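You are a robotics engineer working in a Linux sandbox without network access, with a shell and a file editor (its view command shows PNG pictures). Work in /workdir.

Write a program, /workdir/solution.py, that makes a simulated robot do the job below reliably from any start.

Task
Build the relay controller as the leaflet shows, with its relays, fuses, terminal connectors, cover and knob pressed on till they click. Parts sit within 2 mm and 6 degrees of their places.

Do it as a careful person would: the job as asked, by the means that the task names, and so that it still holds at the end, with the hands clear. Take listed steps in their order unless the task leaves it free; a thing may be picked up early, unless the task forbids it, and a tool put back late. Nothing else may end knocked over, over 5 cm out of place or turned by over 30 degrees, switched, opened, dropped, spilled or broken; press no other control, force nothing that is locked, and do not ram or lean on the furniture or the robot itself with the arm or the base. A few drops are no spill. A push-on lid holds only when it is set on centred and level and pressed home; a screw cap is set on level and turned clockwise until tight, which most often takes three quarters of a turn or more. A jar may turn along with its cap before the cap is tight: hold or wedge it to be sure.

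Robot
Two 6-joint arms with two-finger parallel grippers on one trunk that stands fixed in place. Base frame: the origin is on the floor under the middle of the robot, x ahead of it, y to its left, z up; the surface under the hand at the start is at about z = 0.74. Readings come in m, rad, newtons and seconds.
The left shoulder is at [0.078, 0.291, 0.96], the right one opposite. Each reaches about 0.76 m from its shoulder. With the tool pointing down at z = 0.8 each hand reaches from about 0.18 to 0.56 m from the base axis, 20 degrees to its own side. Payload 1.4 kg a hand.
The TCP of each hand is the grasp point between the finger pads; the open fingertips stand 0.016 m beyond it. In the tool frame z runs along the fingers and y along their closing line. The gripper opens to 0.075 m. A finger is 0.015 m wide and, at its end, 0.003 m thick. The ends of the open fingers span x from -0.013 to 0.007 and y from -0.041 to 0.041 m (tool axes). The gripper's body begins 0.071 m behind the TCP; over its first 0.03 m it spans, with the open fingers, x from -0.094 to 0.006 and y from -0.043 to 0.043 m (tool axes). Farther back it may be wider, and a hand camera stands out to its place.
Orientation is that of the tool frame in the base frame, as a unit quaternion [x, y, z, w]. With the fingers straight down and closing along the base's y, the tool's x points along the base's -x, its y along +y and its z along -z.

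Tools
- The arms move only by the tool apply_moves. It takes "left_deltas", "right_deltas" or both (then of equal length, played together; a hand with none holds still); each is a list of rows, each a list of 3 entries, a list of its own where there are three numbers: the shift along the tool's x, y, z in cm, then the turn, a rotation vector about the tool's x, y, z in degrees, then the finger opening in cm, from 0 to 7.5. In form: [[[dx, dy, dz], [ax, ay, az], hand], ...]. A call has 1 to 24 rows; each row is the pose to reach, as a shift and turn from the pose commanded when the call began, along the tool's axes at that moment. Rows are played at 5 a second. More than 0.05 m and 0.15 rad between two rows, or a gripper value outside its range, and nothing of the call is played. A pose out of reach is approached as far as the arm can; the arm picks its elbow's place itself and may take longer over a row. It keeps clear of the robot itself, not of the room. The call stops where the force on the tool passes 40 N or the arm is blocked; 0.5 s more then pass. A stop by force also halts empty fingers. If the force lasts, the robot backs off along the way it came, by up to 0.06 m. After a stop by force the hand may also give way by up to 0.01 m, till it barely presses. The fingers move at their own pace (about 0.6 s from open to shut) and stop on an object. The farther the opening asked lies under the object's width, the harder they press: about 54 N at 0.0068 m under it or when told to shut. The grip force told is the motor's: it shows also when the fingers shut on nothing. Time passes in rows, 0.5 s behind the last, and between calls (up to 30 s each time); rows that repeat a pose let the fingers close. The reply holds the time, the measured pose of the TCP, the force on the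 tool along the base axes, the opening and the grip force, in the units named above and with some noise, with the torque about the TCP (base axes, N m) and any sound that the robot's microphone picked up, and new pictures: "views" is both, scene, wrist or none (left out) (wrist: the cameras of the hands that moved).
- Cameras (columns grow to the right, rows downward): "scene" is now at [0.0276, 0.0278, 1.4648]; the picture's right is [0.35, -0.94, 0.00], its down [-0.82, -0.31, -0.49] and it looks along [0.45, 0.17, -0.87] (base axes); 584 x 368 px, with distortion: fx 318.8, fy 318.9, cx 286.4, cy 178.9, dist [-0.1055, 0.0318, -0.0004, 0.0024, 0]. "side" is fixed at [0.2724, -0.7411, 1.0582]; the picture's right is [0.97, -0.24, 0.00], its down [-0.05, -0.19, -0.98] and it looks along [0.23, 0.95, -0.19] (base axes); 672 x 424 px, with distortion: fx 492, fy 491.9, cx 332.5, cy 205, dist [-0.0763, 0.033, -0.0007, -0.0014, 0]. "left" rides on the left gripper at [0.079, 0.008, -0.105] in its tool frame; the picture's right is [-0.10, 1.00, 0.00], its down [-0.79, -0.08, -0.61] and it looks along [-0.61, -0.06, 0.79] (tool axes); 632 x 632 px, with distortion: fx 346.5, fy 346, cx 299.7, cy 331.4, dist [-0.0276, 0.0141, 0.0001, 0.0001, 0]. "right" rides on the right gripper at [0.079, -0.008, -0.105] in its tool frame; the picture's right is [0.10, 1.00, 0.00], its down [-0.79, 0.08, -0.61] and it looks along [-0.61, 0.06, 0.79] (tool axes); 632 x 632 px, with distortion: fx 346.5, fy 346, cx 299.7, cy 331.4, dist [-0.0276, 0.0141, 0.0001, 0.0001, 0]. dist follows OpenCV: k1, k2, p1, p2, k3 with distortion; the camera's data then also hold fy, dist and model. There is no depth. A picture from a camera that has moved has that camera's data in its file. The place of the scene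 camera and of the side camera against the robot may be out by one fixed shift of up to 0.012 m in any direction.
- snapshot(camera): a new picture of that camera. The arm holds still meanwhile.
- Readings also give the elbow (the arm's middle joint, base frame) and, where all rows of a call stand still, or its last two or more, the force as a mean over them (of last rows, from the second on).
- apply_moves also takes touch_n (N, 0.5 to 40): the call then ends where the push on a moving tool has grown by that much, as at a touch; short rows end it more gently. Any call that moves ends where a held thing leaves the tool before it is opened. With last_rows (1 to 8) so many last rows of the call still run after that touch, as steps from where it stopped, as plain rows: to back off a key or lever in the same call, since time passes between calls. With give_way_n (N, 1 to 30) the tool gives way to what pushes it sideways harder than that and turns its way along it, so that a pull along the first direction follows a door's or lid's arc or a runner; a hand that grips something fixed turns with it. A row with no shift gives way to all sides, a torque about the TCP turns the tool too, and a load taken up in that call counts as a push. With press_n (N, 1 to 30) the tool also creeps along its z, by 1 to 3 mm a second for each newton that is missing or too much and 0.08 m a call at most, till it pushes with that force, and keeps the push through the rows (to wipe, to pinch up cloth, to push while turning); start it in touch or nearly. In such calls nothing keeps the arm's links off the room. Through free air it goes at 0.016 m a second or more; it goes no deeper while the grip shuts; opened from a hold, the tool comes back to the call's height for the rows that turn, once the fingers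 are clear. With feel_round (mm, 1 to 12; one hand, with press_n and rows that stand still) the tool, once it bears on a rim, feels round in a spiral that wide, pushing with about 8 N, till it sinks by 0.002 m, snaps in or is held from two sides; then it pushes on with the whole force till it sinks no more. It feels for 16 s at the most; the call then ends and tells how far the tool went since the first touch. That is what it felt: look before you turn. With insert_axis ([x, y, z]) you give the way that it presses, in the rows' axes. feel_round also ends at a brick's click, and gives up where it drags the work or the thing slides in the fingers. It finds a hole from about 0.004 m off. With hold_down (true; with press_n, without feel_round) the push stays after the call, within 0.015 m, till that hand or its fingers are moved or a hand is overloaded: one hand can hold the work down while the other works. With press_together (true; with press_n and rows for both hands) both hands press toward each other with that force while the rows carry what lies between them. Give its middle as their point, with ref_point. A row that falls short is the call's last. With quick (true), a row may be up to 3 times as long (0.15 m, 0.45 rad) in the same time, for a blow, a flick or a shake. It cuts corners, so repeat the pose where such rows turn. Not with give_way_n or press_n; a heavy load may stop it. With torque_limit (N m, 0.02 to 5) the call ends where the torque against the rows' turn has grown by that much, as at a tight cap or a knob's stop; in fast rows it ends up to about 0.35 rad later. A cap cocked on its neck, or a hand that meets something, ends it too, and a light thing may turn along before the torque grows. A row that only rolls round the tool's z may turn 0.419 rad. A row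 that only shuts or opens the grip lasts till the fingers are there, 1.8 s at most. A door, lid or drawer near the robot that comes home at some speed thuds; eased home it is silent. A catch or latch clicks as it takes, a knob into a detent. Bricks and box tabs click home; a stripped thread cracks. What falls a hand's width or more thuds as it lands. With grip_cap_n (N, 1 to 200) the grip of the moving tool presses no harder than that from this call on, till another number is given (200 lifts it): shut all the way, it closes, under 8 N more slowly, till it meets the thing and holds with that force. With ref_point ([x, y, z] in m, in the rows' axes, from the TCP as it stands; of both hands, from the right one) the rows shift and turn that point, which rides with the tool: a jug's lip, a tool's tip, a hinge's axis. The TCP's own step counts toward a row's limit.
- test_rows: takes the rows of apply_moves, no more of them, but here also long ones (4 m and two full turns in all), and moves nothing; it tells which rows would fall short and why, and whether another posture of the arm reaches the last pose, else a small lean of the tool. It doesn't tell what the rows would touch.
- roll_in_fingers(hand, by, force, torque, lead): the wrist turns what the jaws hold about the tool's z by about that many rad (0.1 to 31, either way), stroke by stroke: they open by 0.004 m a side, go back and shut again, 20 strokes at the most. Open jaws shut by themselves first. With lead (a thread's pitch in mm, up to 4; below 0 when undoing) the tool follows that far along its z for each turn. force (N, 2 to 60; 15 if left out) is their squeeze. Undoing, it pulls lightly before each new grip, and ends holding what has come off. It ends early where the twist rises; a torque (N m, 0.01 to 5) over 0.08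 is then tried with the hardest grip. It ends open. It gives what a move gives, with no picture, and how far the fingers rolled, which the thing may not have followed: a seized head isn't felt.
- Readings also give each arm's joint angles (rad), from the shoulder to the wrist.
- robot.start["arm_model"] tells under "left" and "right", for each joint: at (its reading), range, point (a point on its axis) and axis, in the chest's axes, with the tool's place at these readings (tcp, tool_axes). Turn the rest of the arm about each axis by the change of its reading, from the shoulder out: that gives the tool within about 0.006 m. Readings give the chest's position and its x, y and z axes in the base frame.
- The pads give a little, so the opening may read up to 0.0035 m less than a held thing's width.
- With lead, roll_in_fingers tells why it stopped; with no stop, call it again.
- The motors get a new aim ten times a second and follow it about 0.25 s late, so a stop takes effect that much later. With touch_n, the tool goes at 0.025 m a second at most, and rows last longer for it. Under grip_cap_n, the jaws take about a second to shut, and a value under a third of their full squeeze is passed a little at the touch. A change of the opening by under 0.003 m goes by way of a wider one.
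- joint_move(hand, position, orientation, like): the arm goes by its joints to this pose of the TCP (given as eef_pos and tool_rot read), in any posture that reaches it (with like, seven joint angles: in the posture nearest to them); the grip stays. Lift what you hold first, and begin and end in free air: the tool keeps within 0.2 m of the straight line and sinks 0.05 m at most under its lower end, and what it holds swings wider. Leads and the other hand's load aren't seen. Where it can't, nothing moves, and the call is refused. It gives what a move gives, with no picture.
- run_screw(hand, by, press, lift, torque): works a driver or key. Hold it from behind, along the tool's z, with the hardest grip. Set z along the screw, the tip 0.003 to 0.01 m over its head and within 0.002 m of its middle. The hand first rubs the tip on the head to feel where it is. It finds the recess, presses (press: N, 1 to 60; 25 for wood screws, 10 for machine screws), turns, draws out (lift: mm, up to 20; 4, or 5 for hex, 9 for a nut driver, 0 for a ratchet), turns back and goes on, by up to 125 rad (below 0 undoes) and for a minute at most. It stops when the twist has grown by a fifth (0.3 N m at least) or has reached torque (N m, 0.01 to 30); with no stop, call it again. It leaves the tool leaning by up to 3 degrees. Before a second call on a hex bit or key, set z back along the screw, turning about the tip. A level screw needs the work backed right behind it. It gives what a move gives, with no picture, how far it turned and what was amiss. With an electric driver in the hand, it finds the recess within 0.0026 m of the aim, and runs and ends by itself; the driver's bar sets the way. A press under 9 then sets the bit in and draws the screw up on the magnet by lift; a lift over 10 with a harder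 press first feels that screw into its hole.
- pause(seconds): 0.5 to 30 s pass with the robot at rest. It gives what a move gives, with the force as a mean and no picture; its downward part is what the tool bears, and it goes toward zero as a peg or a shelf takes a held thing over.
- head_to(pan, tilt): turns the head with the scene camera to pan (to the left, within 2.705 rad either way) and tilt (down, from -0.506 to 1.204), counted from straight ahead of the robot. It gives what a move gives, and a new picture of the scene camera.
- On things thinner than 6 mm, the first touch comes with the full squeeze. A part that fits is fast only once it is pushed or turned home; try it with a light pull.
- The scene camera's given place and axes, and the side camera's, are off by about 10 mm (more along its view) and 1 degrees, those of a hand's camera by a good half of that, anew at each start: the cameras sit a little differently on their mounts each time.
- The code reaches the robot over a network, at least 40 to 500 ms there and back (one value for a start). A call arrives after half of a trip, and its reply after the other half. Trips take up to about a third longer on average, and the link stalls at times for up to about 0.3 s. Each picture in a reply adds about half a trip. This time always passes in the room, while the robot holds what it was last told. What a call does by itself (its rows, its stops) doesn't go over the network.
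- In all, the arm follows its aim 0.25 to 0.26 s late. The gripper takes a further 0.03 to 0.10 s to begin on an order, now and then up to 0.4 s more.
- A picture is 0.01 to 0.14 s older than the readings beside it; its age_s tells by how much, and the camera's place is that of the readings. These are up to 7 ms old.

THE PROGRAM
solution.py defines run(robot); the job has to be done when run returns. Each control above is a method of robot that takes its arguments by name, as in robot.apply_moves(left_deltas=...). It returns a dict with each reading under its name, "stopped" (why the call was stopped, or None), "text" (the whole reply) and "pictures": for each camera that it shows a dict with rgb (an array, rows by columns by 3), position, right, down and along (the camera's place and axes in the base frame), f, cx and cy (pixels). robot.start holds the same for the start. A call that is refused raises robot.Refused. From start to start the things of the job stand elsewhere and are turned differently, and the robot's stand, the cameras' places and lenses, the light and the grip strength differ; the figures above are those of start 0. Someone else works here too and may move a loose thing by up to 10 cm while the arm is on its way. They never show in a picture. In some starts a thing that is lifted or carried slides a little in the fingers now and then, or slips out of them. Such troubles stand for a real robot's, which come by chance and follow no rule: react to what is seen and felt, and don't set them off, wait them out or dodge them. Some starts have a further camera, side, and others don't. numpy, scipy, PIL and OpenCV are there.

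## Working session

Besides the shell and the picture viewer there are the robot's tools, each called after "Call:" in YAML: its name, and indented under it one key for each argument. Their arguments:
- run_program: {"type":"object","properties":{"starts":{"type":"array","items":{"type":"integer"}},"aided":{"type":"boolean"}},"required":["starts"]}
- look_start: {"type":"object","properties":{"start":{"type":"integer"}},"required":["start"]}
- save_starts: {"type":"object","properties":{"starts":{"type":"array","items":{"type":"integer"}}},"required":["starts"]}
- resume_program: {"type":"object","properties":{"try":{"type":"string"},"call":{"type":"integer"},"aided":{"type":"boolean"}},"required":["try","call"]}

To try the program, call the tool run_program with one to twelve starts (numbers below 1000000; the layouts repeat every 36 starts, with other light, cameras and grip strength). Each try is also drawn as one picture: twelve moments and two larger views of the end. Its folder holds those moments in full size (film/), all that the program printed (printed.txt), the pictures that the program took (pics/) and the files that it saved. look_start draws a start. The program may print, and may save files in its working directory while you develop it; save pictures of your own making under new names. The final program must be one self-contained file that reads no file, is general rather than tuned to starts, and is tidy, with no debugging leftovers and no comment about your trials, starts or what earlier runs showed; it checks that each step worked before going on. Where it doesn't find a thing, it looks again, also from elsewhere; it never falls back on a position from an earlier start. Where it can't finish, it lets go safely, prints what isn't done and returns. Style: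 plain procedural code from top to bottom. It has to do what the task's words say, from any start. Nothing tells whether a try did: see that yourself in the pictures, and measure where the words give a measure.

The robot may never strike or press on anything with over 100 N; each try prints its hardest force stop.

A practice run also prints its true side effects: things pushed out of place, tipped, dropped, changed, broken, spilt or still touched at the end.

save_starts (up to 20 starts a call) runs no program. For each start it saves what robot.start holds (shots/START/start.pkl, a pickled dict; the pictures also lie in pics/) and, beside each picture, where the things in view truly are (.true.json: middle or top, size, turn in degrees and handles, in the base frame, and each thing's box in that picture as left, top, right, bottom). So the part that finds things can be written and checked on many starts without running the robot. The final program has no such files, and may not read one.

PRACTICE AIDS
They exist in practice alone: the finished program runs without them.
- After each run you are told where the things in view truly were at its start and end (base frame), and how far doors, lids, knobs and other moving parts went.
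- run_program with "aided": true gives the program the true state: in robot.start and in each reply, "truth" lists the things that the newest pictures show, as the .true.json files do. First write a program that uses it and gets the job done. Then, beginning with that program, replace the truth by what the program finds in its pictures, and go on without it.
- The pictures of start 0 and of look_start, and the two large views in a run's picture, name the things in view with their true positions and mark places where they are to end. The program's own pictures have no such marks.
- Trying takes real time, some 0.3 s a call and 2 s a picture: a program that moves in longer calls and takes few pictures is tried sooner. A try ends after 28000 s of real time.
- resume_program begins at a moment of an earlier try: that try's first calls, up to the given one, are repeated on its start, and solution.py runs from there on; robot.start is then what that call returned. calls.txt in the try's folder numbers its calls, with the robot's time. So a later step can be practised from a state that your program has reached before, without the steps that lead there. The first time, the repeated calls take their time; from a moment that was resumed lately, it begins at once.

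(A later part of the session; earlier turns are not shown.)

View /workdir/v.png

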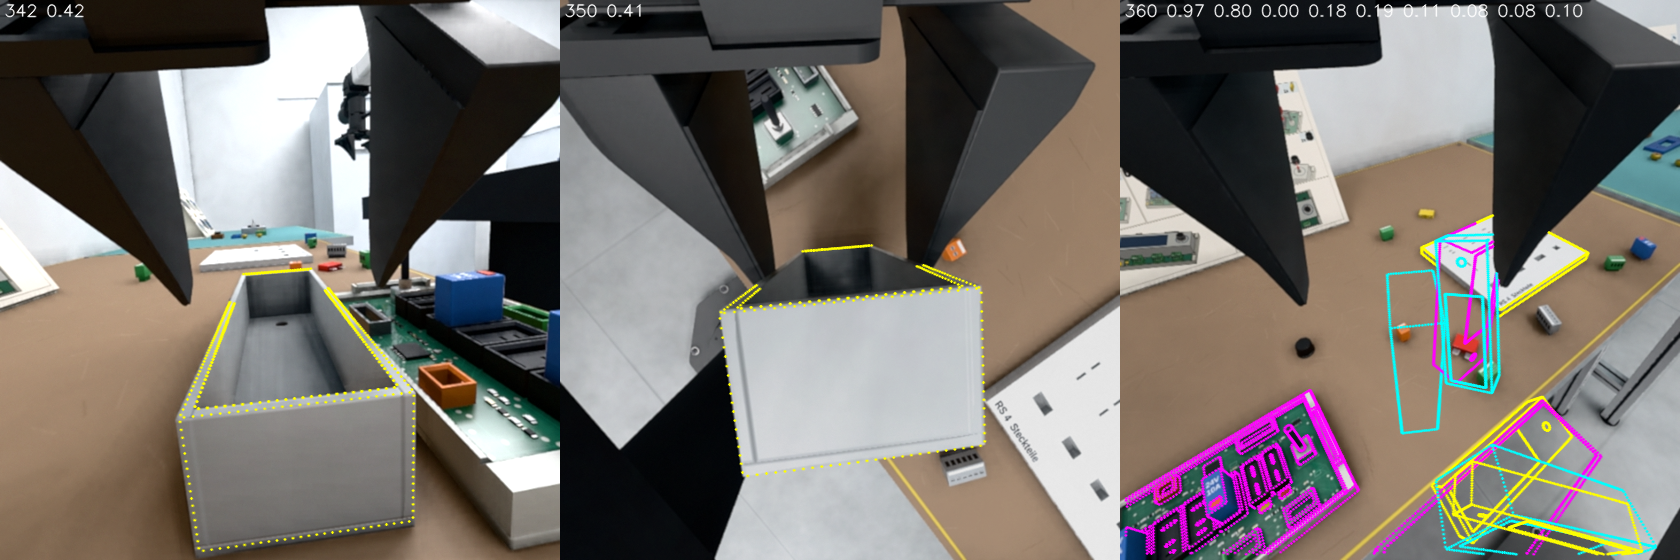

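```bash
cd /workdir && ls && wc -l src/*.py && cat build.sh && cat src/k_hands.py
```

```text
Gt.pkl
build.sh
dev
devsol.py
fallback_040.py
fallback_049.py
ffit.pkl
final_050.py
lay_a.png
lay_b.png
pics
runs
shots
solution.py
src
src_036
src_039
src_044
src_048
src_049
src_050
start0
state_a.pkl
state_b.pkl
state_c.pkl
state_d.pkl
state_e.pkl
state_f.pkl
state_g.pkl
state_h.pkl
state_i.pkl
state_j.pkl
stiff.pkl
tools
v.png
v2.png
v3.png
   141 src/a_base.py
   145 src/b_shapes.py
   280 src/c_vision.py
   188 src/d_motion.py
   106 src/e_calib.py
    99 src/f_parts.py
    69 src/g_room.py
   166 src/h_plan.py
    25 src/i_unit.py
   229 src/j_world.py
   441 src/k_hands.py
   278 src/l_fit.py
  2167 total
#!/bin/bash
cd /workdir; cat src/[a-z]_*.py > dev/main.py


# ---------------------------------------------------------------- travelling

FINGERTIP = np.array([1.3, 0, 16])   # in the tool's frame


def radial(hand, points):
    """The heading of points from an arm's shoulder, and their distance from it."""
    out = (points - shoulder(hand))[..., :2]
    return heading(out), norm(out, axis=-1)


def too_low(hand, poses):
    """How far a hand with its load would have to rise from each pose to pass safely over the things on the table."""
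    load = arms[hand]["load"]
    points = [(0, 0, 16), *lattice([-96, 9], [-66, 66], [-60]), *lattice([101], [-26, 26], [-101])]
    if load:
        points += list(carry(inv(load["grip"]), load["shape"]["corners"] - (0, 0, 15 * (load["kind"] in LARGE))))
    tops = [carry(thing["pose"], thing["shape"]["corners"])[:, 2].max() for thing in things if thing["kind"] in LARGE]
    return np.maximum(0, max([TABLE_Z + 72, *tops]) + 10 - carry(poses, points)[..., 2].min(-1))


def way_up(hand, pose):
    """Poses that lead from one near the table to a safe height, and then in from the leaflet."""
    bearing, distance = radial(hand, pose[:3, 3])
    inward = np.arange(0, 200, 4)[:, None] * -turn(Z, bearing)[:2, 0]
    raised = shift(*inward.T, too_low(hand, pose)) @ pose
    first, easy = ((leeway(hand, raised) > spare).argmax() for spare in (1, 6))
    return [raised[first], raised[int(np.clip((distance - 520) / 4, max(first, easy * (easy < 10)), len(raised) - 1))]]


def travel(hand, goal, gap=None):
    """Takes a hand to a safe height over a pose, the other hand having made way; false if it was stopped."""
    for other in SIDE:
        if other != hand:
            park(other)
    arms[hand]["parked"] = False
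    return fly(hand, goal, gap)


def fly(hand, goal, gap=None):
    here, (up, out), (down, back) = tool(hand), way_up(hand, tool(hand)), way_up(hand, goal)
    rise, path = straight(here, up), []
    if up[2, 3] > here[2, 3] + 20:
        rise = straight(here, shift(0, 0, 16) @ here, 9) + straight(shift(0, 0, 16) @ here, up) + [up]
    if norm((here - goal)[:2, 3]) > 40 or slant(here[:3, :3].T, goal[:3, :3].T).max() > 20:
        path += straight(up, out) * int(norm(up - out) > 1)
        arc = np.array(sweep(hand, out, back))
        arc[:, 2, 3] += too_low(hand, arc)
        path += list(arc) + [back] * 3
    else:
        path += straight(up, down) + [down] * 3
    if gap in (None, arms[hand]["gap"]) or up[2, 3] < here[2, 3] + 5:
        arrived = play(hand, rise + path, gap)
    else:
        arrived = play(hand, rise) and drive(hand, inverse(hand, np.array(path)), gap)
    return arrived and (path[-1] is down or norm(back - down) < 1 or move(hand, down))


def park(hand):
    if not arms[hand]["parked"]:
        arms[hand]["parked"] = fly(hand, shift(110, 555 * SIDE[hand], 1000) @ pointing(79 * SIDE[hand]), 75)


def viewpoint(hand, target, postures, distance):
    """The first pose in reach, of some rolls, pitches and outward tilts, from which the camera sees a target."""
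    roll, pitch, outward = np.transpose(postures)
    poses = turn(Z, radial(hand, target)[0]) @ turn(Y, -outward) @ pointing(roll, pitch)
    poses[:, :3, 3] = target - poses[:, :3, :3] @ carry(arms[hand]["eye"], [distance * unit(np.array([0, -0.3, 1]))])[0]
    poses[:, 2, 3] += too_low(hand, poses)
    usable = (leeway(hand, poses) > 5) & (room(relief(), poses, gripper_points(75)) == len(MARGINS) - 1)
    return poses[usable.argmax()] if usable.any() else None


def look_at(hand, target, postures, distance):
    """A picture of a place on the table from a hand's camera, or None."""
    pose = viewpoint(hand, target, postures, distance)
    if pose is None or not travel(hand, pose, 75):
        return None
    settle(hand, pose, 12)
    return look(hand)


# ---------------------------------------------------------------- getting ready

HEAD_POSES = [(0.15, 0.9), (0.5, 0.85), (-0.25, 0.95)]
CALIBRATION_POSTURES = [(0, 0), (0, 28), (-45, 15), (-90, 0), (-90, -25), (45, -10), (90, 0), (90, 25)]


def survey(number=0):
    for hand in SIDE:
        park(hand)
    return overview(*HEAD_POSES[number % len(HEAD_POSES)])


def find_all_large():
    """Finds the tray, the board, the cover and the housing with the head's camera; gives those sightings."""
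    sightings = []
    for number in range(len(HEAD_POSES)):
        view = survey(number)
        find_leaflet(view)
        for kind in ("tray", "board", "cover", "housing"):
            result = None if known(kind) else find_large(view, kind)
            if result:
                things.append(dict(kind=kind, shape=SHAPES[kind], pose=levelled(kind, result["pose"]), upset=False))
                sightings.append(sighting(view, things[-1], result))
        find_leaflet(view)
        if all(known(kind) for kind in LARGE):
            break
    if not all(known(kind) for kind in ("board", "cover", "housing")):
        raise RuntimeError("the housing, the board or the cover is not to be seen")
    return sightings


def look_at_marks(hand, marks, number):
    """A picture of one of the large things in one of the calibration postures, or None if none is in reach."""
    for outward in (0, 15, 30, 45):
        posture = [(*CALIBRATION_POSTURES[number], outward)]
        in_reach = [mark["pose"][:3, 3] for mark in marks
                    if viewpoint(hand, mark["pose"][:3, 3], posture, 290) is not None]
        if in_reach:
            return look_at(hand, in_reach[-1 if number == 1 else number % len(in_reach)], posture, 290)
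    return None


def calibrate(sightings):
    """Looks at the large things in many postures, to learn where the hands and cameras truly are."""
    for hand in SIDE:
        count = 0
        marks = [thing for thing in things if thing["kind"] in LARGE]
        marks.sort(key=lambda thing: radial(hand, thing["pose"][:3, 3])[1])
        for number in range(len(CALIBRATION_POSTURES)):
            view = look_at_marks(hand, marks, number)
            for mark in marks if view else []:
                shown = in_plain_sight(view, outskirts(mark), covered(view, view["screens"], 5)).mean() > 0.7
                if shown and norm(mark["pose"][:3, 3] - view["pose"][:3, 3]) < 430:
                    result = sight(view, mark, 35 if count < 3 else 14, True)
                    if result["share"] > 0.55:
                        sightings.append(sighting(view, mark, result))
                        count += 1
            if count and (number < 3 or number == len(CALIBRATION_POSTURES) - 1):
                solve_calibration(sightings)
        if count < 3 and hand == BUILDER:
            raise RuntimeError("the hand's camera does not make out the large parts")
    solve_calibration(sightings)


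def get_ready():
    for hand in SIDE:
        park(hand)
        find_fingers(hand)
    calibrate(find_all_large())
    view = survey()
    find_leaflet(view)
    notice(view)


# ---------------------------------------------------------------- seeking, taking and setting down

def look_near(thing, number):
    """A near picture of a thing, from another side for each number, or None."""
    target = middle_of(thing)
    first = thing.get("taker") or (BUILDER if radial(BUILDER, target)[1] < 575 else None)
    hands = sorted(SIDE, key=lambda hand: (hand != first, radial(hand, target)[1]))
    postures = lattice(np.roll([0, 40, -40], -number), [12, 25, 38, 0, -15], [0])
    view = look_at(hands[0], target, postures, 290 if thing["kind"] in LARGE else 195)
    return view or look_at(hands[0], target, postures, 340) or look_at(hands[1], target, postures, 300)


def inspect(thing, number=0):
    """Looks at a thing from near; true if it is there, and then its pose is exact."""
    target, view = middle_of(thing), look_near(thing, number)
    seen = notice(view) if view else []
    for other in seen:
        if other["kind"] in PAINTS and (other is thing or not other["sure"]) and norm(middle_of(other) - target) < 85:
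            other["sure"] = examine(view, other)
    if thing["kind"] == "housing" and thing["shape"] is SHAPES["housing"] and view:
        mark = yellow_end(view, thing["pose"])
        thing["pose"] = thing["pose"] @ turn(Z, 180 * (mark < 0))
        if abs(mark) < 0.3:
            return False
    return any(other is thing for other in seen) and thing.get("sure", True)


def comb(kind):
    """Seeks a small part all over the table with the hands' cameras."""
    for y, x in lattice(np.arange(-150, 700, 200), [300, 500]):
        view = look_near(roughly(kind, (x, y)), 0) if on_table(np.array([(x, y)]), -50) and not known(kind) else None
        if view:
            notice(view)


def locate(kind):
    """A loose part of some kind, freshly seen from near; it is sought anew where it is not found."""
    for number in range(9):
        while link["fallen"]:
            retrieve(link["fallen"].pop())
        candidates = sorted(known(kind), key=lambda thing: (-thing.get("handled", 0), thing.get("doubts", 0),
                                                            radial(BUILDER, middle_of(thing))[1]))
        if candidates and candidates[0].get("doubts", 0) < 2:
            thing, before = candidates[0], middle_of(candidates[0])
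            failures = thing.get("doubts", 0) + len(thing.get("tried", []))
            if inspect(thing, failures) and norm(middle_of(thing) - before) < 40:
                thing["doubts"] = 0
                return thing
            thing.update(doubts=thing.get("doubts", 0) + 1, handled=0)
            continue
        view = survey(number)
        notice(view)
        if kind in PAINTS and not known(kind) and number % 3:
            (comb if number % 3 == 1 else retrieve)(kind)
        for thing in candidates:
            thing["doubts"] = 0
            result = find_large(view, kind) if kind in LARGE else None
            if result:
                thing["pose"] = levelled(kind, result["pose"])
    raise RuntimeError(f"the {kind} is not to be found")


def refit(view, shape, pose, firmness, others, reach):
    """Fits a body that may lie some mm off its expected pose, in its plane of freedom."""
    results = [fit(view, shape, pose, firmness, others, (6, 4, 3, 2))]
    if results[0]["share"] < 0.62:
        spreads, axes = np.linalg.eigh(inv(firmness))
        offsets = lattice(*[np.linspace(-reach, reach, 9)] * 3) * np.sqrt(spreads[3:]) @ axes[:, 3:].T
        trials = pose @ twist(offsets)
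        results += [fit(view, shape, trial, firmness, others, (5, 3, 2), pose)
                    for trial in by_edges(view, shape, pose, trials, others, 2)]
    return max(results, key=lambda result: result["share"] + 0.06 * (result is results[0]))


def neighbours(thing):
    return bodies(other for other in things if other is not thing and (other.get("sure") or other["kind"] in LARGE)
                  and norm((outskirts(other) - middle_of(thing))[:, :2], axis=1).min() < 70)


def holds(hand):
    return opening(hand) > 2.5


def touch_tray(helper, tray, hand):
    """Sets the shut fingertips of a helping hand on the tray, clear of the other hand; gives that pose, or None."""
    x, y, yaw, pitch = lattice(spread(90, 10), spread(80, 20), np.arange(0, 360, 30), [0, 35, 48, -35]).T
    poses = shift(x, y, tray["shape"]["high"][2] + 2) @ pointing(yaw, pitch) @ shift(*-FINGERTIP)
    body = shape_of([block(*(np.array(box) + (-22, 22)), FINGER) for box in GRIPPER_BODY], 50)
    things.append(dict(kind="hand", shape=body, pose=tool(hand)))
    cost = efforts(helper, relief(), tray["pose"][None], poses, np.zeros(len(poses), int))[0][0]
    away = (carry(tray["pose"] @ poses, [FINGERTIP]) - carry(things.pop()["pose"], [FINGERTIP]))[:, 0, :2]
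    cost += np.where(away[:, 1] * SIDE[helper] > 50, norm(away, axis=1) / 1.5, np.inf)
    pose, arms[helper]["parked"] = tray["pose"] @ poses[cost.argmin()], False
    if not (np.isfinite(cost.min()) and fly(helper, pose, 0) and glide(helper, pose, (22, 9, 3))):
        return None
    land(helper, 3)
    return pose


def work_loose(hand, tray):
    """Rocks the load out of the tray while the other hand holds that down; false if it stays fast."""
    helper, = set(SIDE) - {hand}
    grip, hold, free = arms[hand]["load"]["grip"], touch_tray(helper, tray, hand), False
    start, arms[hand]["asked"] = tool(hand) @ inv(grip), inverse(hand, tool(hand))
    if hold is None:
        return False
    for stroke in range(24):
        if support(helper) < 14:
            arms[helper]["asked"] = inverse(helper, tool(helper))
            bear(helper, unloaded(helper, hold, FINGERTIP), -24 * UP, FINGERTIP, 8)
        bear(hand, start @ turn(X, 14 * (-1) ** stroke) @ grip, 7 * UP, FINGERTIP, 8)
        free = (tool(hand) @ inv(grip) - start)[2, 3] > 14 and support(helper) >= 14
        if free:
            break
    bear(hand, shift(0, 0, 30 * free) @ start @ grip, 0 * UP, FINGERTIP)
    relax(helper, FINGERTIP)
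    lift_clear(helper)
    return free


def take(thing, move):
    """Grips a thing as planned; false if it was not where it had been or was not caught."""
    hand, gap = move["hand"], move["width"] + 8 + min(10, 2 * move["margins"][0] - 2)
    stuck = may_stick(thing)
    looseness = (6, 3, 8, 0.25) if stuck else (3.5, 3, 3, 2 if thing.get("upset") else 0.25)
    thing.update(tried=thing.get("tried", []) + [move["grip"]], taker=hand, upset=thing["kind"] in LARGE)
    if not travel(hand, thing["pose"] @ move["grip"], gap):
        return False
    for near in (True, False):
        if near:
            glide(hand, thing["pose"] @ move["grip"], (40, 24))
        else:
            settle(hand, way_up(hand, thing["pose"] @ move["grip"])[0], 8)
        view = look(hand)
        firmness = slack(thing["pose"], UP, *looseness)
        result = refit(view, thing["shape"], thing["pose"], firmness, view["screens"] + neighbours(thing), 3)
        if result["share"] > 0.42 and norm((result["pose"] - thing["pose"])[:3, 3]) < 13:
            break
    else:
        return False
    goal = result["pose"] @ move["grip"]
    if not glide(hand, goal, (13, 4, 0) if near else (40, 24, 13, 4, 0)):
        return False
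    x, _, z, _, pitch, _ = untwist(inv(goal) @ tool(hand))
    set_fingers(hand, 0)
    if not holds(hand) or (move["goal"] is not None and abs(opening(hand) + 1.2 - move["width"]) > 3.5):
        set_fingers(hand, gap)
        return False
    forget(thing)
    thing.update(grip=move["grip"] @ shift(x, 0, z) @ turn(Y, pitch), handled=link["reply"]["clock"],
                 tried=[], taker=None, upset=thing["upset"] and thing["pose"][2, 2] < 0.7)
    arms[hand]["load"] = thing
    if stuck and not work_loose(hand, known("tray")[0]):
        things.append(let_go(hand, 10))
    return arms[hand]["load"] is not None


def lift_clear(hand):
    path = straight(tool(hand), shift(0, 0, 32) @ tool(hand), 9)
    play(hand, path + path[-1:])


def let_go(hand, slackness):
    """Opens the fingers a little and lifts them clear; the thing counts as lying where it was held."""
    thing, arms[hand]["load"] = arms[hand]["load"], None
    thing["pose"] = tool(hand) @ inv(thing["grip"])
    set_fingers(hand, opening(hand) + slackness)
    lift_clear(hand)
    return thing


def mislay(thing):
    """Notes that a thing has come to lie somewhere near its pose, perhaps on something else."""
    if thing["kind"] in PAINTS:
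        link["fallen"].append(thing["kind"])
    else:
        thing["upset"] = True
        things.append(thing)


def lost(hand):
    """Notes that a thing has left the fingers, somewhere on the way."""
    thing, arms[hand]["load"] = arms[hand]["load"], None
    thing["pose"] = levelled(thing["kind"], tool(hand) @ inv(thing["grip"]))
    mislay(thing)


def in_fingers(view, thing, looseness):
    """Where a load is expected in a picture, and how firmly; a fuse, seen from above, does not show its tilt."""
    pose = view["tool"] @ inv(thing["grip"])
    spin = 0.1 if family(thing["kind"]) == "fuse" else 3 * looseness
    return pose, slack(pose, view["tool"][:3, 1], 1.5 * looseness, spin, 0.5 * looseness, 0.8 * looseness)


def check_grip(hand, view, others, reach):
    """Measures how the load sits in the fingers, in which it may have slid."""
    thing = arms[hand]["load"]
    result = refit(view, thing["shape"], *in_fingers(view, thing, 1), view["screens"] + others, reach)
    if result["share"] > 0.4:
        thing["grip"] = inv(result["pose"]) @ view["tool"]


def carry_to(hand, pose):
    """Brings the load over a pose; false if it was lost."""
    for _ in range(3):
        if not holds(hand) or travel(hand, pose @ arms[hand]["load"]["grip"]):
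            break
    if not holds(hand):
        lost(hand)
    return holds(hand)


def set_down(hand, pose, margin=6):
    """Sets the load down on the table; false if it was lost on the way or if the place is taken."""
    thing = arms[hand]["load"]
    if not (carry_to(hand, pose) and glide(hand, pose @ thing["grip"], (25,))):
        return False
    check_grip(hand, look(hand), [], 3)
    if not glide(hand, pose @ thing["grip"], (10, 3)):
        return False
    land(hand, 2.5)
    let_go(hand, 8 + min(6, 2 * margin - 2))
    thing.update(pose=pose, sure=True)
    things.append(thing)
    return True


def steady_rests(part):
    return RESTS[1:3] if family(part["kind"]) == "fuse" else RESTS[:1]


def set_aside_load(hand):
    """Sets what a hand holds, if anything, down at a free place."""
    part = arms[hand]["load"]
    if part is None:
        return
    layers = relief()
    places = free_places(part, layers, steady_rests(part))
    cost = efforts(hand, layers, places, part["grip"][None], np.array([round(opening(hand))]))[0][:, 0]
    while arms[hand]["load"]:
        if not np.isfinite(cost).any():
            raise RuntimeError(f"there is no room to set the {part['kind']} down")
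        set_down(hand, places[cost.argmin()])
        cost[norm((places - places[cost.argmin()])[:, :2, 3], axis=1) < 60] = np.inf


def transfer(move):
    """Sets the load down as planned, or else anywhere; true if it is at the planned place."""
    done = set_down(move["hand"], move["target"], move["margins"][1])
    set_aside_load(move["hand"])
    return done


def lift_off(part):
    """Takes a small part from a large thing and sets it on the table; true if it was caught."""
    things[:] = [thing for thing in things
                 if thing.get("sure", True) or norm((middle_of(thing) - middle_of(part))[:2]) > 25] + [part]
    places = free_places(part, relief(), steady_rests(part))
    move = plan(part, places, np.zeros(len(places)), False)
    caught = move is not None and take(part, move)
    forget(part)
    if caught:
        transfer(move)
    return caught


def retrieve(kind):
    """Seeks a small part that has fallen, first on the table and then on the large things, and lifts it off them."""
    before, tried = [id(thing) for thing in known(kind)], []
    notice(survey())
    for carrier in [thing for each in LARGE for thing in known(each)]:
        for number in range(6):
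            if any(inspect(thing) for thing in known(kind) if id(thing) not in before):
                return
            view = look_near(carrier, number)
            part = find_on(view, carrier, kind) if view and notice(view) else None
            if part is None and number >= 2:
                break
            if part:
                part["tried"] = tried
                if lift_off(part):
                    return
                tried = part["tried"]
```

```bash
cd /workdir && cat src/l_fit.py src/h_plan.py
```

```text
# ---------------------------------------------------------------- pressing parts home

# For each part: how far over its seat it may first touch, under what height it is pressed, under what height
# it stands safely in its guides, and the forces with which it is pressed.
FITS = {"board": (13, 3.5, 3.5, (14,)), "relay": (6, 5.25, 4.2, (17, 23, 28)), "fuse": (8, 7.1, 6.2, (18, 22)),
        "connector": (6.2, 3, 2, (15, 22)), "cover": (13, 4, 4, (18, 26)), "knob": (10.5, 7, 7, (15, 24))}
LEVEL_LANDING = ("relay", "fuse", "connector")   # these come to rest at a known height when they miss
# Where a part is slid to find its seat: mm across the line between the fingers, and along it.
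SEARCH = [(0, 0), (0, 0), (0.8, 0.1), (-0.8, -0.1), (0.3, 0.6), (-0.3, -0.6), (2, 0), (-2, 0.2), (3, -0.2), (-3, 0)]


def find_housing(view, housing, others):
    """Fits the housing with all that is in it; true if it was made out."""
    firmness = slack(housing["pose"], UP, 4, 2, 2, 1)
    result = refit(view, housing["shape"], housing["pose"], firmness, view["screens"] + others, 2.5)
    made_out = result["share"] > 0.45 and result["found"] > 50
    if made_out:
        housing["pose"] = result["pose"]
    return made_out


def misfit(seat, pose, shape):
    """How a part lies against its seat, in the housing's axes: its shift, its turn and its highest lift."""
    error = inv(shift(*seat[:3, 3])) @ pose @ inv(seat) @ shift(*seat[:3, 3])
    lift = (carry(pose, shape["corners"]) - carry(seat, shape["corners"]))[shape["corners"][:, 2] < 8.5, 2].max()
    return np.r_[error[:2, 3], 0], heading(error[:2, 0]), lift


def held_misfit(hand, housing, seat):
    """Looks how the load lies against its seat; None if the housing is not made out."""
    view, part = look(hand), arms[hand]["load"]
    if not find_housing(view, housing, [(part["shape"], view["tool"] @ inv(part["grip"]))]):
        return None
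    result = fit(view, part["shape"], *in_fingers(view, part, 0.5), view["screens"] + bodies([housing]), (3, 2))
    pose = inv(housing["pose"]) @ result["pose"]
    lift, touch = misfit(seat, pose, part["shape"])[2], FITS[family(part["kind"])][0]
    ray = (inv(housing["pose"]) @ view["pose"])[:3, 3] - carry(pose, [(0, 0, 28)])[0]
    if family(part["kind"]) in LEVEL_LANDING and part.get("misjudged") is None and 2.5 < lift < touch + 2.5:
        part["misjudged"] = touch - lift   # a camera tells distance less surely than direction
    return misfit(seat, shift(*ray / ray[2] * (part.get("misjudged") or 0)) @ pose, part["shape"])


def press(hand, housing, seat, aim, below):
    """Presses the load down; true if it clicks or sinks below some height over its seat."""
    part, clicks = arms[hand]["load"], link["clicks"]
    point = inv(part["grip"])[:3, 3]
    for force in FITS[family(part["kind"])][3]:
        if not bear(hand, aim, -force * UP, point, 6) or link["clicks"] > clicks:
            break
    bear(hand, aim, -8 * UP, point, 3)
    seen = None if link["clicks"] > clicks else held_misfit(hand, housing, seat)
    return link["clicks"] > clicks or (seen is not None and seen[2] < below)


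def hover(hand, housing, seat):
    """Brings the load just over its seat, a large one exactly so; gives the tool's pose, or None if it was stopped."""
    part = arms[hand]["load"]
    pose = housing["pose"] @ shift(0, 0, FITS[family(part["kind"])][0] + 2) @ seat @ part["grip"]
    for heights in ((19, 9, 3, 0), (9, 3, 0), (9, 3, 0)):
        if not glide(hand, pose, heights):
            return None
        seen = held_misfit(hand, housing, seat) if part["kind"] in LARGE else None
        if seen is None or not 0.7 < norm(seen[0]) < 8:
            break
        pose = shift(*(pose[:3, 3] - housing["pose"][:3, :3] @ seen[0])) @ turn(Z, -seen[1]) @ frame(pose[:3, :3], 0)
    return pose


def engage(hand, housing, seat):
    """Lands the load on its seat, slides it lightly till it enters and presses it down; true if it went in."""
    part, clicks = arms[hand]["load"], link["clicks"]
    touch, ready, safe, _ = FITS[family(part["kind"])]
    point, along, part["misjudged"] = inv(part["grip"])[:3, 3], (seat @ part["grip"])[:3, 1], None
    attitude, push = hover(hand, housing, seat), 0.6 if part["kind"] in LARGE else 1.4
    if attitude is None:
        return False
    land(hand, 3)
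    before, wanted, unmoved = None, None, 0
    for step in SEARCH + [None]:
        seen = held_misfit(hand, housing, seat) if holds(hand) and link["clicks"] == clicks else None
        if seen is None or norm(seen[0]) > 8 or seen[2] > touch + 8:
            return link["clicks"] > clicks
        offset, yaw, lift = seen
        if before is not None:
            push = np.clip(push + np.clip((1 + (wanted - offset) @ unit(wanted - before)) / 6, -0.35, 0.3), 0.3, 2.4)
            unmoved = unmoved + 1 if norm(offset - before) < 0.3 and norm(offset) < 2 else 0
        attitude = turn(Z, heading((tool(hand) @ inv(attitude))[:2, 0]) - yaw) @ attitude
        rest, before = unloaded(hand, attitude, point), None
        if (lift < ready and norm(offset) < 3.5) or unmoved == 3:
            if press(hand, housing, seat, shift(0, 0, -lift) @ rest, max(safe, lift - 0.7) if unmoved >= 3 else safe):
                return True
            rest = unloaded(hand, attitude, point)
        if step is not None:
            before, wanted = offset, step[0] * np.cross(along, UP) + step[1] * along
            way = housing["pose"][:3, :3] @ (wanted - offset)
            bear(hand, rest, -UP, point, 2)
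            bear(hand, shift(*way) @ rest, push * unit(way) - UP, point, 6)
            bear(hand, shift(*(way - 3 * UP)) @ rest, -7 * UP, point, 3)
    return unmoved > 5   # only its guides hold a part so fast


def seated_lift(hand, housing, part, seat):
    """How far a part that was let go stands over its seat, or None if it is not seen there."""
    view, pose = look(hand), housing["pose"] @ seat
    find_housing(view, housing, [(part["shape"], pose)])
    pose = housing["pose"] @ seat
    firmness, others = slack(pose, UP, 0.5, 1, 4, 1.5), view["screens"] + bodies([housing])
    results = [fit(view, part["shape"], shift(0, 0, lift) @ pose, firmness, others, (4, 3, 2)) for lift in (0, 3)]
    best = max(results, key=lambda result: result["share"])
    offset, _, lift = misfit(seat, inv(housing["pose"]) @ best["pose"], part["shape"])
    return lift if best["share"] > 0.35 and norm(offset) < 2 else None


def push_home(hand, housing, part, seat):
    """Presses on the top of a part with the shut fingertips till it clicks."""
    clicks = link["clicks"]
    top = seat @ shift(0, 0, HANDLES.get(part["kind"], part["shape"]["solids"][0])[0][:, 2].max() + 2)
    grips = top @ pointing(np.array([0, 180])) @ shift(*-FINGERTIP)
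    grip = grips[efforts(hand, relief(), housing["pose"][None], grips, np.zeros(2, int))[0].argmin()]
    if not (travel(hand, housing["pose"] @ grip, 0) and glide(hand, housing["pose"] @ grip, (22,))):
        return
    find_housing(look(hand), housing, [(part["shape"], housing["pose"] @ seat)])
    glide(hand, housing["pose"] @ grip, (9, 3))
    if land(hand, 3):
        aim = shift(0, 0, -1) @ unloaded(hand, housing["pose"] @ grip, FINGERTIP)
        for force in (22, 27, 32):
            if not bear(hand, aim, -force * UP, FINGERTIP, 7) or link["clicks"] > clicks:
                break
        relax(hand, FINGERTIP)
    lift_clear(hand)


def approach(hand, housing, seat):
    """Brings the load over its seat by way of a place where it and the housing show well; false if either is lost."""
    part = arms[hand]["load"]
    over = shift(0, 0, FITS[family(part["kind"])][0]) @ seat
    aside = np.array([-1, 1]) * (85 if part["kind"] in LARGE else 105)
    beside = housing["pose"] @ shift(0, aside - seat[1, 3], 48) @ seat
    beside = beside[np.argmin(radial(hand, beside[:, :3, 3])[1] + 1000 * (leeway(hand, beside @ part["grip"]) < 3))]
    if not carry_to(hand, beside):
        return False
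    settle(hand, way_up(hand, beside @ part["grip"])[0], 3)
    view = look(hand)
    check_grip(hand, view, bodies([housing]), 3)
    found = find_housing(view, housing, [(part["shape"], view["tool"] @ inv(part["grip"]))])
    if not carry_to(hand, housing["pose"] @ over):
        return False
    glide(hand, housing["pose"] @ over @ part["grip"], (22,))
    if part["kind"] != "board":
        view = look(hand)
        found = find_housing(view, housing, [(part["shape"], view["tool"] @ inv(part["grip"]))])
    return found


def make_sure(hand, housing, part, seat, clicks):
    """Lets a part go and, unless it has clicked, pushes it home; false if it lies loose. The board has no click."""
    let_go(hand, 10)
    for attempt in range(3):
        lift = seated_lift(hand, housing, part, seat)
        if link["clicks"] > clicks or (lift is not None and lift < 1.3 and (part["kind"] == "board" or attempt == 2)):
            housing["shape"] = joined(housing["shape"], part["shape"], seat)
            return True
        if attempt < 2:
            push_home(hand, housing, part, seat)
    if lift is not None and part["kind"] in PAINTS:
        raise RuntimeError(f"the {part['kind']} does not go home")
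    mislay(part)
    return False


def insert(hand, housing, seat):
    """Fits the load on its seat and presses it home; false if it is loose again."""
    part, clicks, went_in = arms[hand]["load"], link["clicks"], False
    for _ in range(2):
        if went_in or not approach(hand, housing, seat):
            break
        went_in = engage(hand, housing, seat)
        relax(hand, inv(part["grip"])[:3, 3])
    went_in = went_in and make_sure(hand, housing, part, seat, clicks)
    housing["pose"] = levelled("housing", housing["pose"])
    set_aside_load(hand)
    return went_in


# ---------------------------------------------------------------- the job

def clear_away(thing, site):
    """Moves a loose thing to a free place outside the work zone; one that cannot be moved is marked as fixed."""
    size = np.ptp(thing["shape"]["corners"], axis=0).max() / 2 + 20
    for attempt in range(5):
        if thing["kind"] in LARGE:
            locate(thing["kind"])
        elif not inspect(thing, attempt):
            if any(thing is other for other in things):
                continue
            return
        places = free_places(thing, relief(), [rest_of(thing["pose"])],
                             lambda spots: distance_to_zone(site, np.c_[spots, 0 * spots[:, 0]][:, None]) > size)
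        move = plan(thing, places, norm(places[:, :2, 3] - (330, 250), axis=1) / 30, False) if len(places) else None
        if move and take(thing, move) and transfer(move) and move["goal"] is not None:
            return
    thing["fixed"] = True


def in_the_way(site):
    return [thing for thing in things if thing["kind"] not in ("housing", "tray", "leaflet")
            and distance_to_zone(site, outskirts(thing)) == 0]


def crowding(part):
    """The loose things that lie close by a part."""
    reach = 45 + np.ptp(part["shape"]["corners"], axis=0).max() / 2
    return [other for other in things if other is not part and other["kind"] in (*PAINTS, "cover", "board")
            and norm((outskirts(other) - middle_of(part))[:, :2], axis=1).min() < reach]


def place_housing():
    """Sets the housing where the building hand reaches all of it with ease."""
    for attempt in range(20):
        housing = locate("housing")
        sites, costs = best_sites(housing)
        stays = not housing["upset"] and site_costs(housing, housing["pose"][None])[0] < costs[0] + 20
        site = housing["pose"] if stays else sites[0]
        free = [not in_the_way(each) for each in sites]
        move = None if stays or not free[0] else plan(housing, sites[free], costs[free], False)
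        blockers = in_the_way(site) or ([] if stays or move else crowding(housing))
        if blockers:
            clear_away(blockers[attempt % len(blockers)], site)
        elif move is None:
            return housing
        elif take(housing, move):
            transfer(move)
    return locate("housing")


def mount(kind, seats, housing):
    """Brings a part of some kind to the housing, gripping it anew as often as needed, and fits it."""
    for attempt in range(16):
        part = locate(kind)
        move = plan(part, housing["pose"] @ seats, np.zeros(len(seats)), True)
        if move is None:
            part.update(doubts=1, handled=0)
            blockers = in_the_way(housing["pose"]) or crowding(part)
            if blockers:
                clear_away(blockers[attempt % len(blockers)], housing["pose"])
        elif take(part, move):
            if move["goal"] is None:
                transfer(move)
            elif insert(move["hand"], housing, seats[move["goal"]]):
                return
            elif not part["upset"]:
                locate("housing")
    raise RuntimeError(f"the {kind} could not be fitted")


def withdraw():
    for hand in SIDE:
        set_aside_load(hand)
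        park(hand)


def run(robot):
    begin(robot)
    to_do = [task for step in STEPS for task in step]
    try:
        get_ready()
        housing = place_housing()
        while to_do:
            mount(*to_do[0], housing)
            print("fitted:", to_do.pop(0)[0])
    except (RuntimeError, ValueError, robot.Refused) as trouble:
        print(f"stopped because {trouble}; not fitted:", ", ".join(kind for kind, _ in to_do))
    try:
        withdraw()
    except (RuntimeError, ValueError, robot.Refused) as trouble:
        print("the hands are not withdrawn because", trouble)


# ---------------------------------------------------------------- planning

BUILDER = "left"   # the hand that fits the parts; the other one only brings them within its reach
MOVE_COST, FUSE_PITCH = 30, -43
LARGE = ("housing", "board", "cover", "tray")
HANDLES = {"housing": slab(0, 0, 40, 16.5, (4, 8.9), SHELL), "board": slab(0, 0, 25, 17.2, (0, 10.7), SOCKET)}
DEPTHS = {"housing": [4.4], "board": [8], "cover": [13], "relay": [9], "knob": [11], "fuse": [14],
          "connector": [11, 6.5]}
WORK_ZONE = np.array([(-100, -68), (175, 68)])   # corners around the housing, with room for the tilted hand


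def family(kind):
    return kind.split()[-1]


def grip_on(corners, attitude, depth, pitch, lean=0, along=0):
    """The tool's pose and opening for gripping a solid, seen in an attitude in which the fingers close along y."""
    box = carry(attitude, corners)
    (x, y, _), (length, width, _) = (box.min(0) + box.max(0)) / 2, np.ptp(box, axis=0)
    share = np.clip(pitch / 43, -1, 1)
    x += along + share * (np.clip(length / 2 - 3.2, 0, 5) if pitch < 50 else 52 - pitch) - 2 * (1 - abs(share))
    z = box[:, 2].max() - max(depth, 7 * bool(lean) + width / 2 * np.tan(np.radians(abs(lean)))) + 2.5 * abs(share)
    return inv(attitude) @ shift(x, y, z) @ pointing(0, pitch, lean) @ shift(-1.3, 0, -16), round(width)


def grips_at_rest(kind, rest, makeshift):
    """Ways to grip a thing lying in some attitude: tool pose in its frame, width, cost, and if it suits fitting."""
    upright, sort, shape, grips = bool(rest[2, 2] > 0.5), family(kind), SHAPES[kind], []
    for yaw in range(0, 360, 180 if kind in HANDLES else 90 if kind in LARGE else 15):
        attitude, askew = turn(Z, yaw) @ rest, 0 if sort == "knob" and upright else abs((yaw + 45) % 90 - 45)
        endwise = abs(attitude[1, 2]) > 0.75
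        corners = shape["corners"] if endwise or askew else HANDLES.get(kind, shape["solids"][0])[0]
        length, width, height = np.ptp(carry(attitude, corners), axis=0)
        if width > 66:
            continue
        depths = DEPTHS[sort] if upright else [min(height - 1, 12)] + [0.6 * min(height - 1, 12)] * makeshift
        pitches = [0, 32, 45, 52] * makeshift if askew else [0, 10, 20, -12] + [32, 45] * (sort != "board")
        if kind not in LARGE:
            pitches += [55, -22, -31] * makeshift + ([] if askew else [52] + [FUSE_PITCH] * upright)
        leans = [0, -14, 14, -22, 22] if sort == "cover" and upright and makeshift else [0]
        places = [0, -35, 35, -65, 65] if length > 160 else [0, -35, 35] if kind in HANDLES else [0]
        for depth, pitch, lean, along in lattice(depths, pitches, leans, places):
            grip, width = grip_on(corners, attitude, depth, pitch, lean, along)
            fits = upright and not (lean or along or askew) and (width > 20 or sort not in ("relay", "fuse"))
            fits = fits and (abs(pitch) <= 20 if kind in LARGE else pitch in (0, FUSE_PITCH * (sort == "fuse")))
            cost = 25 * endwise + 4 * (depth < depths[0]) + abs(lean) + askew + abs(along) / 3
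            grips.append((grip, width, cost, fits))
    if sort == "housing" and makeshift:
        for x, yaw, pitch in lattice([-85, 85], [-90, 90], [0, 20, 32, 45]):
            grips.append((*grip_on(slab(x, 0, 5, 9, (0, 16), SHELL)[0], turn(Z, yaw), 11, pitch), 40, False))
    return grips


def efforts(hand, layers, poses, grips, widths, makeshift=True):
    """How awkward it is for a hand to hold a thing at each pose in each grip, and the room that it has there."""
    tools = poses[:, None] @ grips
    cost, grades, spare = np.full(tools.shape[:2], np.inf), np.zeros(tools.shape[:2], int), np.zeros(tools.shape[:2])
    steep = tools[..., 2, 2] < -0.55
    spare[steep] = np.minimum(leeway(hand, tools[steep]), leeway(hand, shift(0, 0, 25) @ tools[steep]))
    for width in np.unique(widths):
        chosen = (spare > (0.5 if makeshift else 2.5)) & (widths == width)
        if chosen.any():
            grades[chosen] = room(layers, tools[chosen], gripper_points(width))
            cost[chosen] = (MARGIN_COSTS[grades[chosen]] + 60 / (spare[chosen] + 1)
                            + slant(tools[chosen][:, :3, 2], -UP) / 6)
    return cost, grades


def free_places(thing, layers, rests, wanted=lambda spots: True):
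    """Poses at which a thing may be set down on the table in some attitudes, with room to grip it anew."""
    spots, shape = lattice(np.arange(235.0, 540, 12), np.arange(-230.0, 680, 12)), thing["shape"]
    free = cv2.distanceTransform((layers[0] == 0).astype(np.uint8), cv2.DIST_L2, 3).take(cells(spots))
    free = np.minimum(free, 90) * on_table(spots[:, None], 45) * wanted(spots)
    merit = free - norm(spots - (330, 120), axis=1) / 40
    spots = spots[[k for k in best_distinct(merit, spots[:, None], 50, 26) if free[k] > 0]]
    poses = []
    for rest in rests:
        turned = np.array([resting(shape, turn(Z, yaw) @ rest, np.zeros(3), TABLE_Z) for yaw in range(0, 360, 30)])
        placed, foot = (shift(*spots.T, 0)[:, None] @ turned).reshape(-1, 4, 4), footprint(shape, rest, 6)
        poses.append(placed[(room(layers, placed, foot) == len(layers)) & on_table(carry(placed, foot), 10)])
    return np.concatenate(poses)


def over_tray(points):
    """Which of some points lie over the tray."""
    over = [(np.abs(carry(inv(tray["pose"]), points)[:, :2]) < tray["shape"]["high"][:2] - 4).all(1)
            for tray in known("tray")]
    return np.any([np.zeros(len(points), bool), *over], axis=0)


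def may_stick(thing):
    """True of a fuse that stands with its blades in the tray."""
    return family(thing["kind"]) == "fuse" and thing["pose"][2, 2] > 0.9 and over_tray(outskirts(thing)).any()


def plan(thing, goals, goal_costs, fitting):
    """The first move on the cheapest way, by way of free places, to bring a thing to one of the goal poses; or None."""
    layers, rest, count = relief(thing), rest_of(thing["pose"]), len(goals)
    by_way_of = [RESTS[1]] * bool(rest[2, 2] < -0.5 or thing["kind"] == "cover")
    rests = stable = [RESTS[0]] if rest[2, 2] > 0.5 else [RESTS[0], *by_way_of, rest]
    if family(thing["kind"]) == "fuse":
        rests, stable = np.unique([rest, *RESTS[:3]], axis=0), RESTS[0 if may_stick(thing) else 1:3]
    for staged, makeshift, most_moves in ((False, False, 2), (True, False, 7), (True, True, np.inf)):
        ways = [grip for each in rests for grip in grips_at_rest(thing["kind"], each, makeshift)]
        grips, widths, costs, fits = map(np.array, zip(*ways))
        poses = np.concatenate([goals, [thing["pose"]]] + ([free_places(thing, layers, stable)] if staged else []))
        cost, grades = map(np.array, zip(*[efforts(hand, layers, poses, grips, widths, makeshift) for hand in SIDE]))
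        tops = carry(poses, thing["shape"]["corners"])[..., 2].max(1, keepdims=True)
        cost += 2 * np.maximum(0, tops - 40 - carry(poses, grips[:, :3, 3])[..., 2])   # tall things are held high up
        for tried in thing.get("tried", []):
            cost[:, count] += 15 * (np.abs(grips - tried).max((1, 2)) < 0.01)
        if may_stick(thing):   # the other hand needs the greater part of the tray
            on_own_side = np.array(list(SIDE.values())) * (thing["pose"] - known("tray")[0]["pose"])[1, 3] > 0
            cost[~on_own_side, count] = np.inf
        if fitting:
            cost[:, :count] += np.where(fits & (np.array(list(SIDE)) == BUILDER)[:, None, None], 0, np.inf)
        left_to_do = np.r_[goal_costs - np.min(goal_costs), np.full(len(poses) - count, np.inf)]
        for _ in range(4):
            onward = cost + left_to_do[:, None] + costs
            onward[:, count] = np.inf
            total = cost + onward.min(1, keepdims=True) + MOVE_COST
            left_to_do[count:] = total.min((0, 2))[count:]
        if left_to_do[count] < most_moves * MOVE_COST:
            hand, grip = np.unravel_index(total[:, count].argmin(), (len(SIDE), len(grips)))
            target = onward[hand, :, grip].argmin()
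            return dict(hand=list(SIDE)[hand], grip=grips[grip], width=widths[grip], target=poses[target],
                        goal=target if target < count else None, margins=MARGINS[grades[hand, [count, target], grip]])
    return None


def distance_to_zone(sites, points):
    """How far the nearest of some points lies outside the work zone of a housing at each site."""
    local = carry(inv(sites), points)[..., :2]
    return norm(np.maximum(0, np.maximum(WORK_ZONE[0] - local, local - WORK_ZONE[1])), axis=-1).min(-1)


def outskirts(thing):
    return carry(thing["pose"], thing["shape"]["points"][::7])


def site_costs(housing, sites):
    """How ill each pose of the housing suits the work to be done on it, counting what would have to be cleared away."""
    out = sites[:, :2, 3] - shoulder(BUILDER)[:2]
    cost = ((norm(out, axis=1) - 375) / 18) ** 2 + (np.einsum("ni,ni->n", unit(out), sites[:, :2, 0]) / 0.17) ** 2
    tools = np.concatenate([shift(np.array([20, 37]), 0, 27) @ pointing(0, FUSE_PITCH) @ shift(0, 0, -16)]
                           + [shift(x, y, 42) @ pointing(np.array([0, 180])) for x in (-60, 60) for y in (-41, 41)])
    cost += 150 / np.maximum(leeway(BUILDER, sites[:, None] @ tools).min(1), 1e-3)
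    cost[~on_table(carry(sites, housing["shape"]["corners"]), 20)] = np.inf
    for thing in things:
        if thing is not housing:
            distance = distance_to_zone(sites, outskirts(thing))
            clearing = {"tray": 1e4, "leaflet": 1e4, "board": 70, "cover": 60}.get(thing["kind"], 30)
            clearing += 500 * thing.get("fixed", False)
            cost += np.where(distance > 0, 6 * np.exp(-distance / 15), clearing)
    return cost


def best_sites(housing):
    """The poses for the housing that suit the work best, and their costs."""
    radius, bearing, yaw = lattice(np.arange(320, 461, 14), np.arange(-50, 51, 2.5), [-105, -90, -75, 75, 90, 105]).T
    sites = shift(*shoulder(BUILDER)[:2], TABLE_Z) @ turn(Z, bearing) @ shift(radius, 0, 0) @ turn(Z, yaw)
    cost = site_costs(housing, sites)
    chosen = best_distinct(-cost, carry(sites, [(-90, 0, 0), (90, 0, 0)]), 30, 8)
    return sites[chosen], cost[chosen]
```

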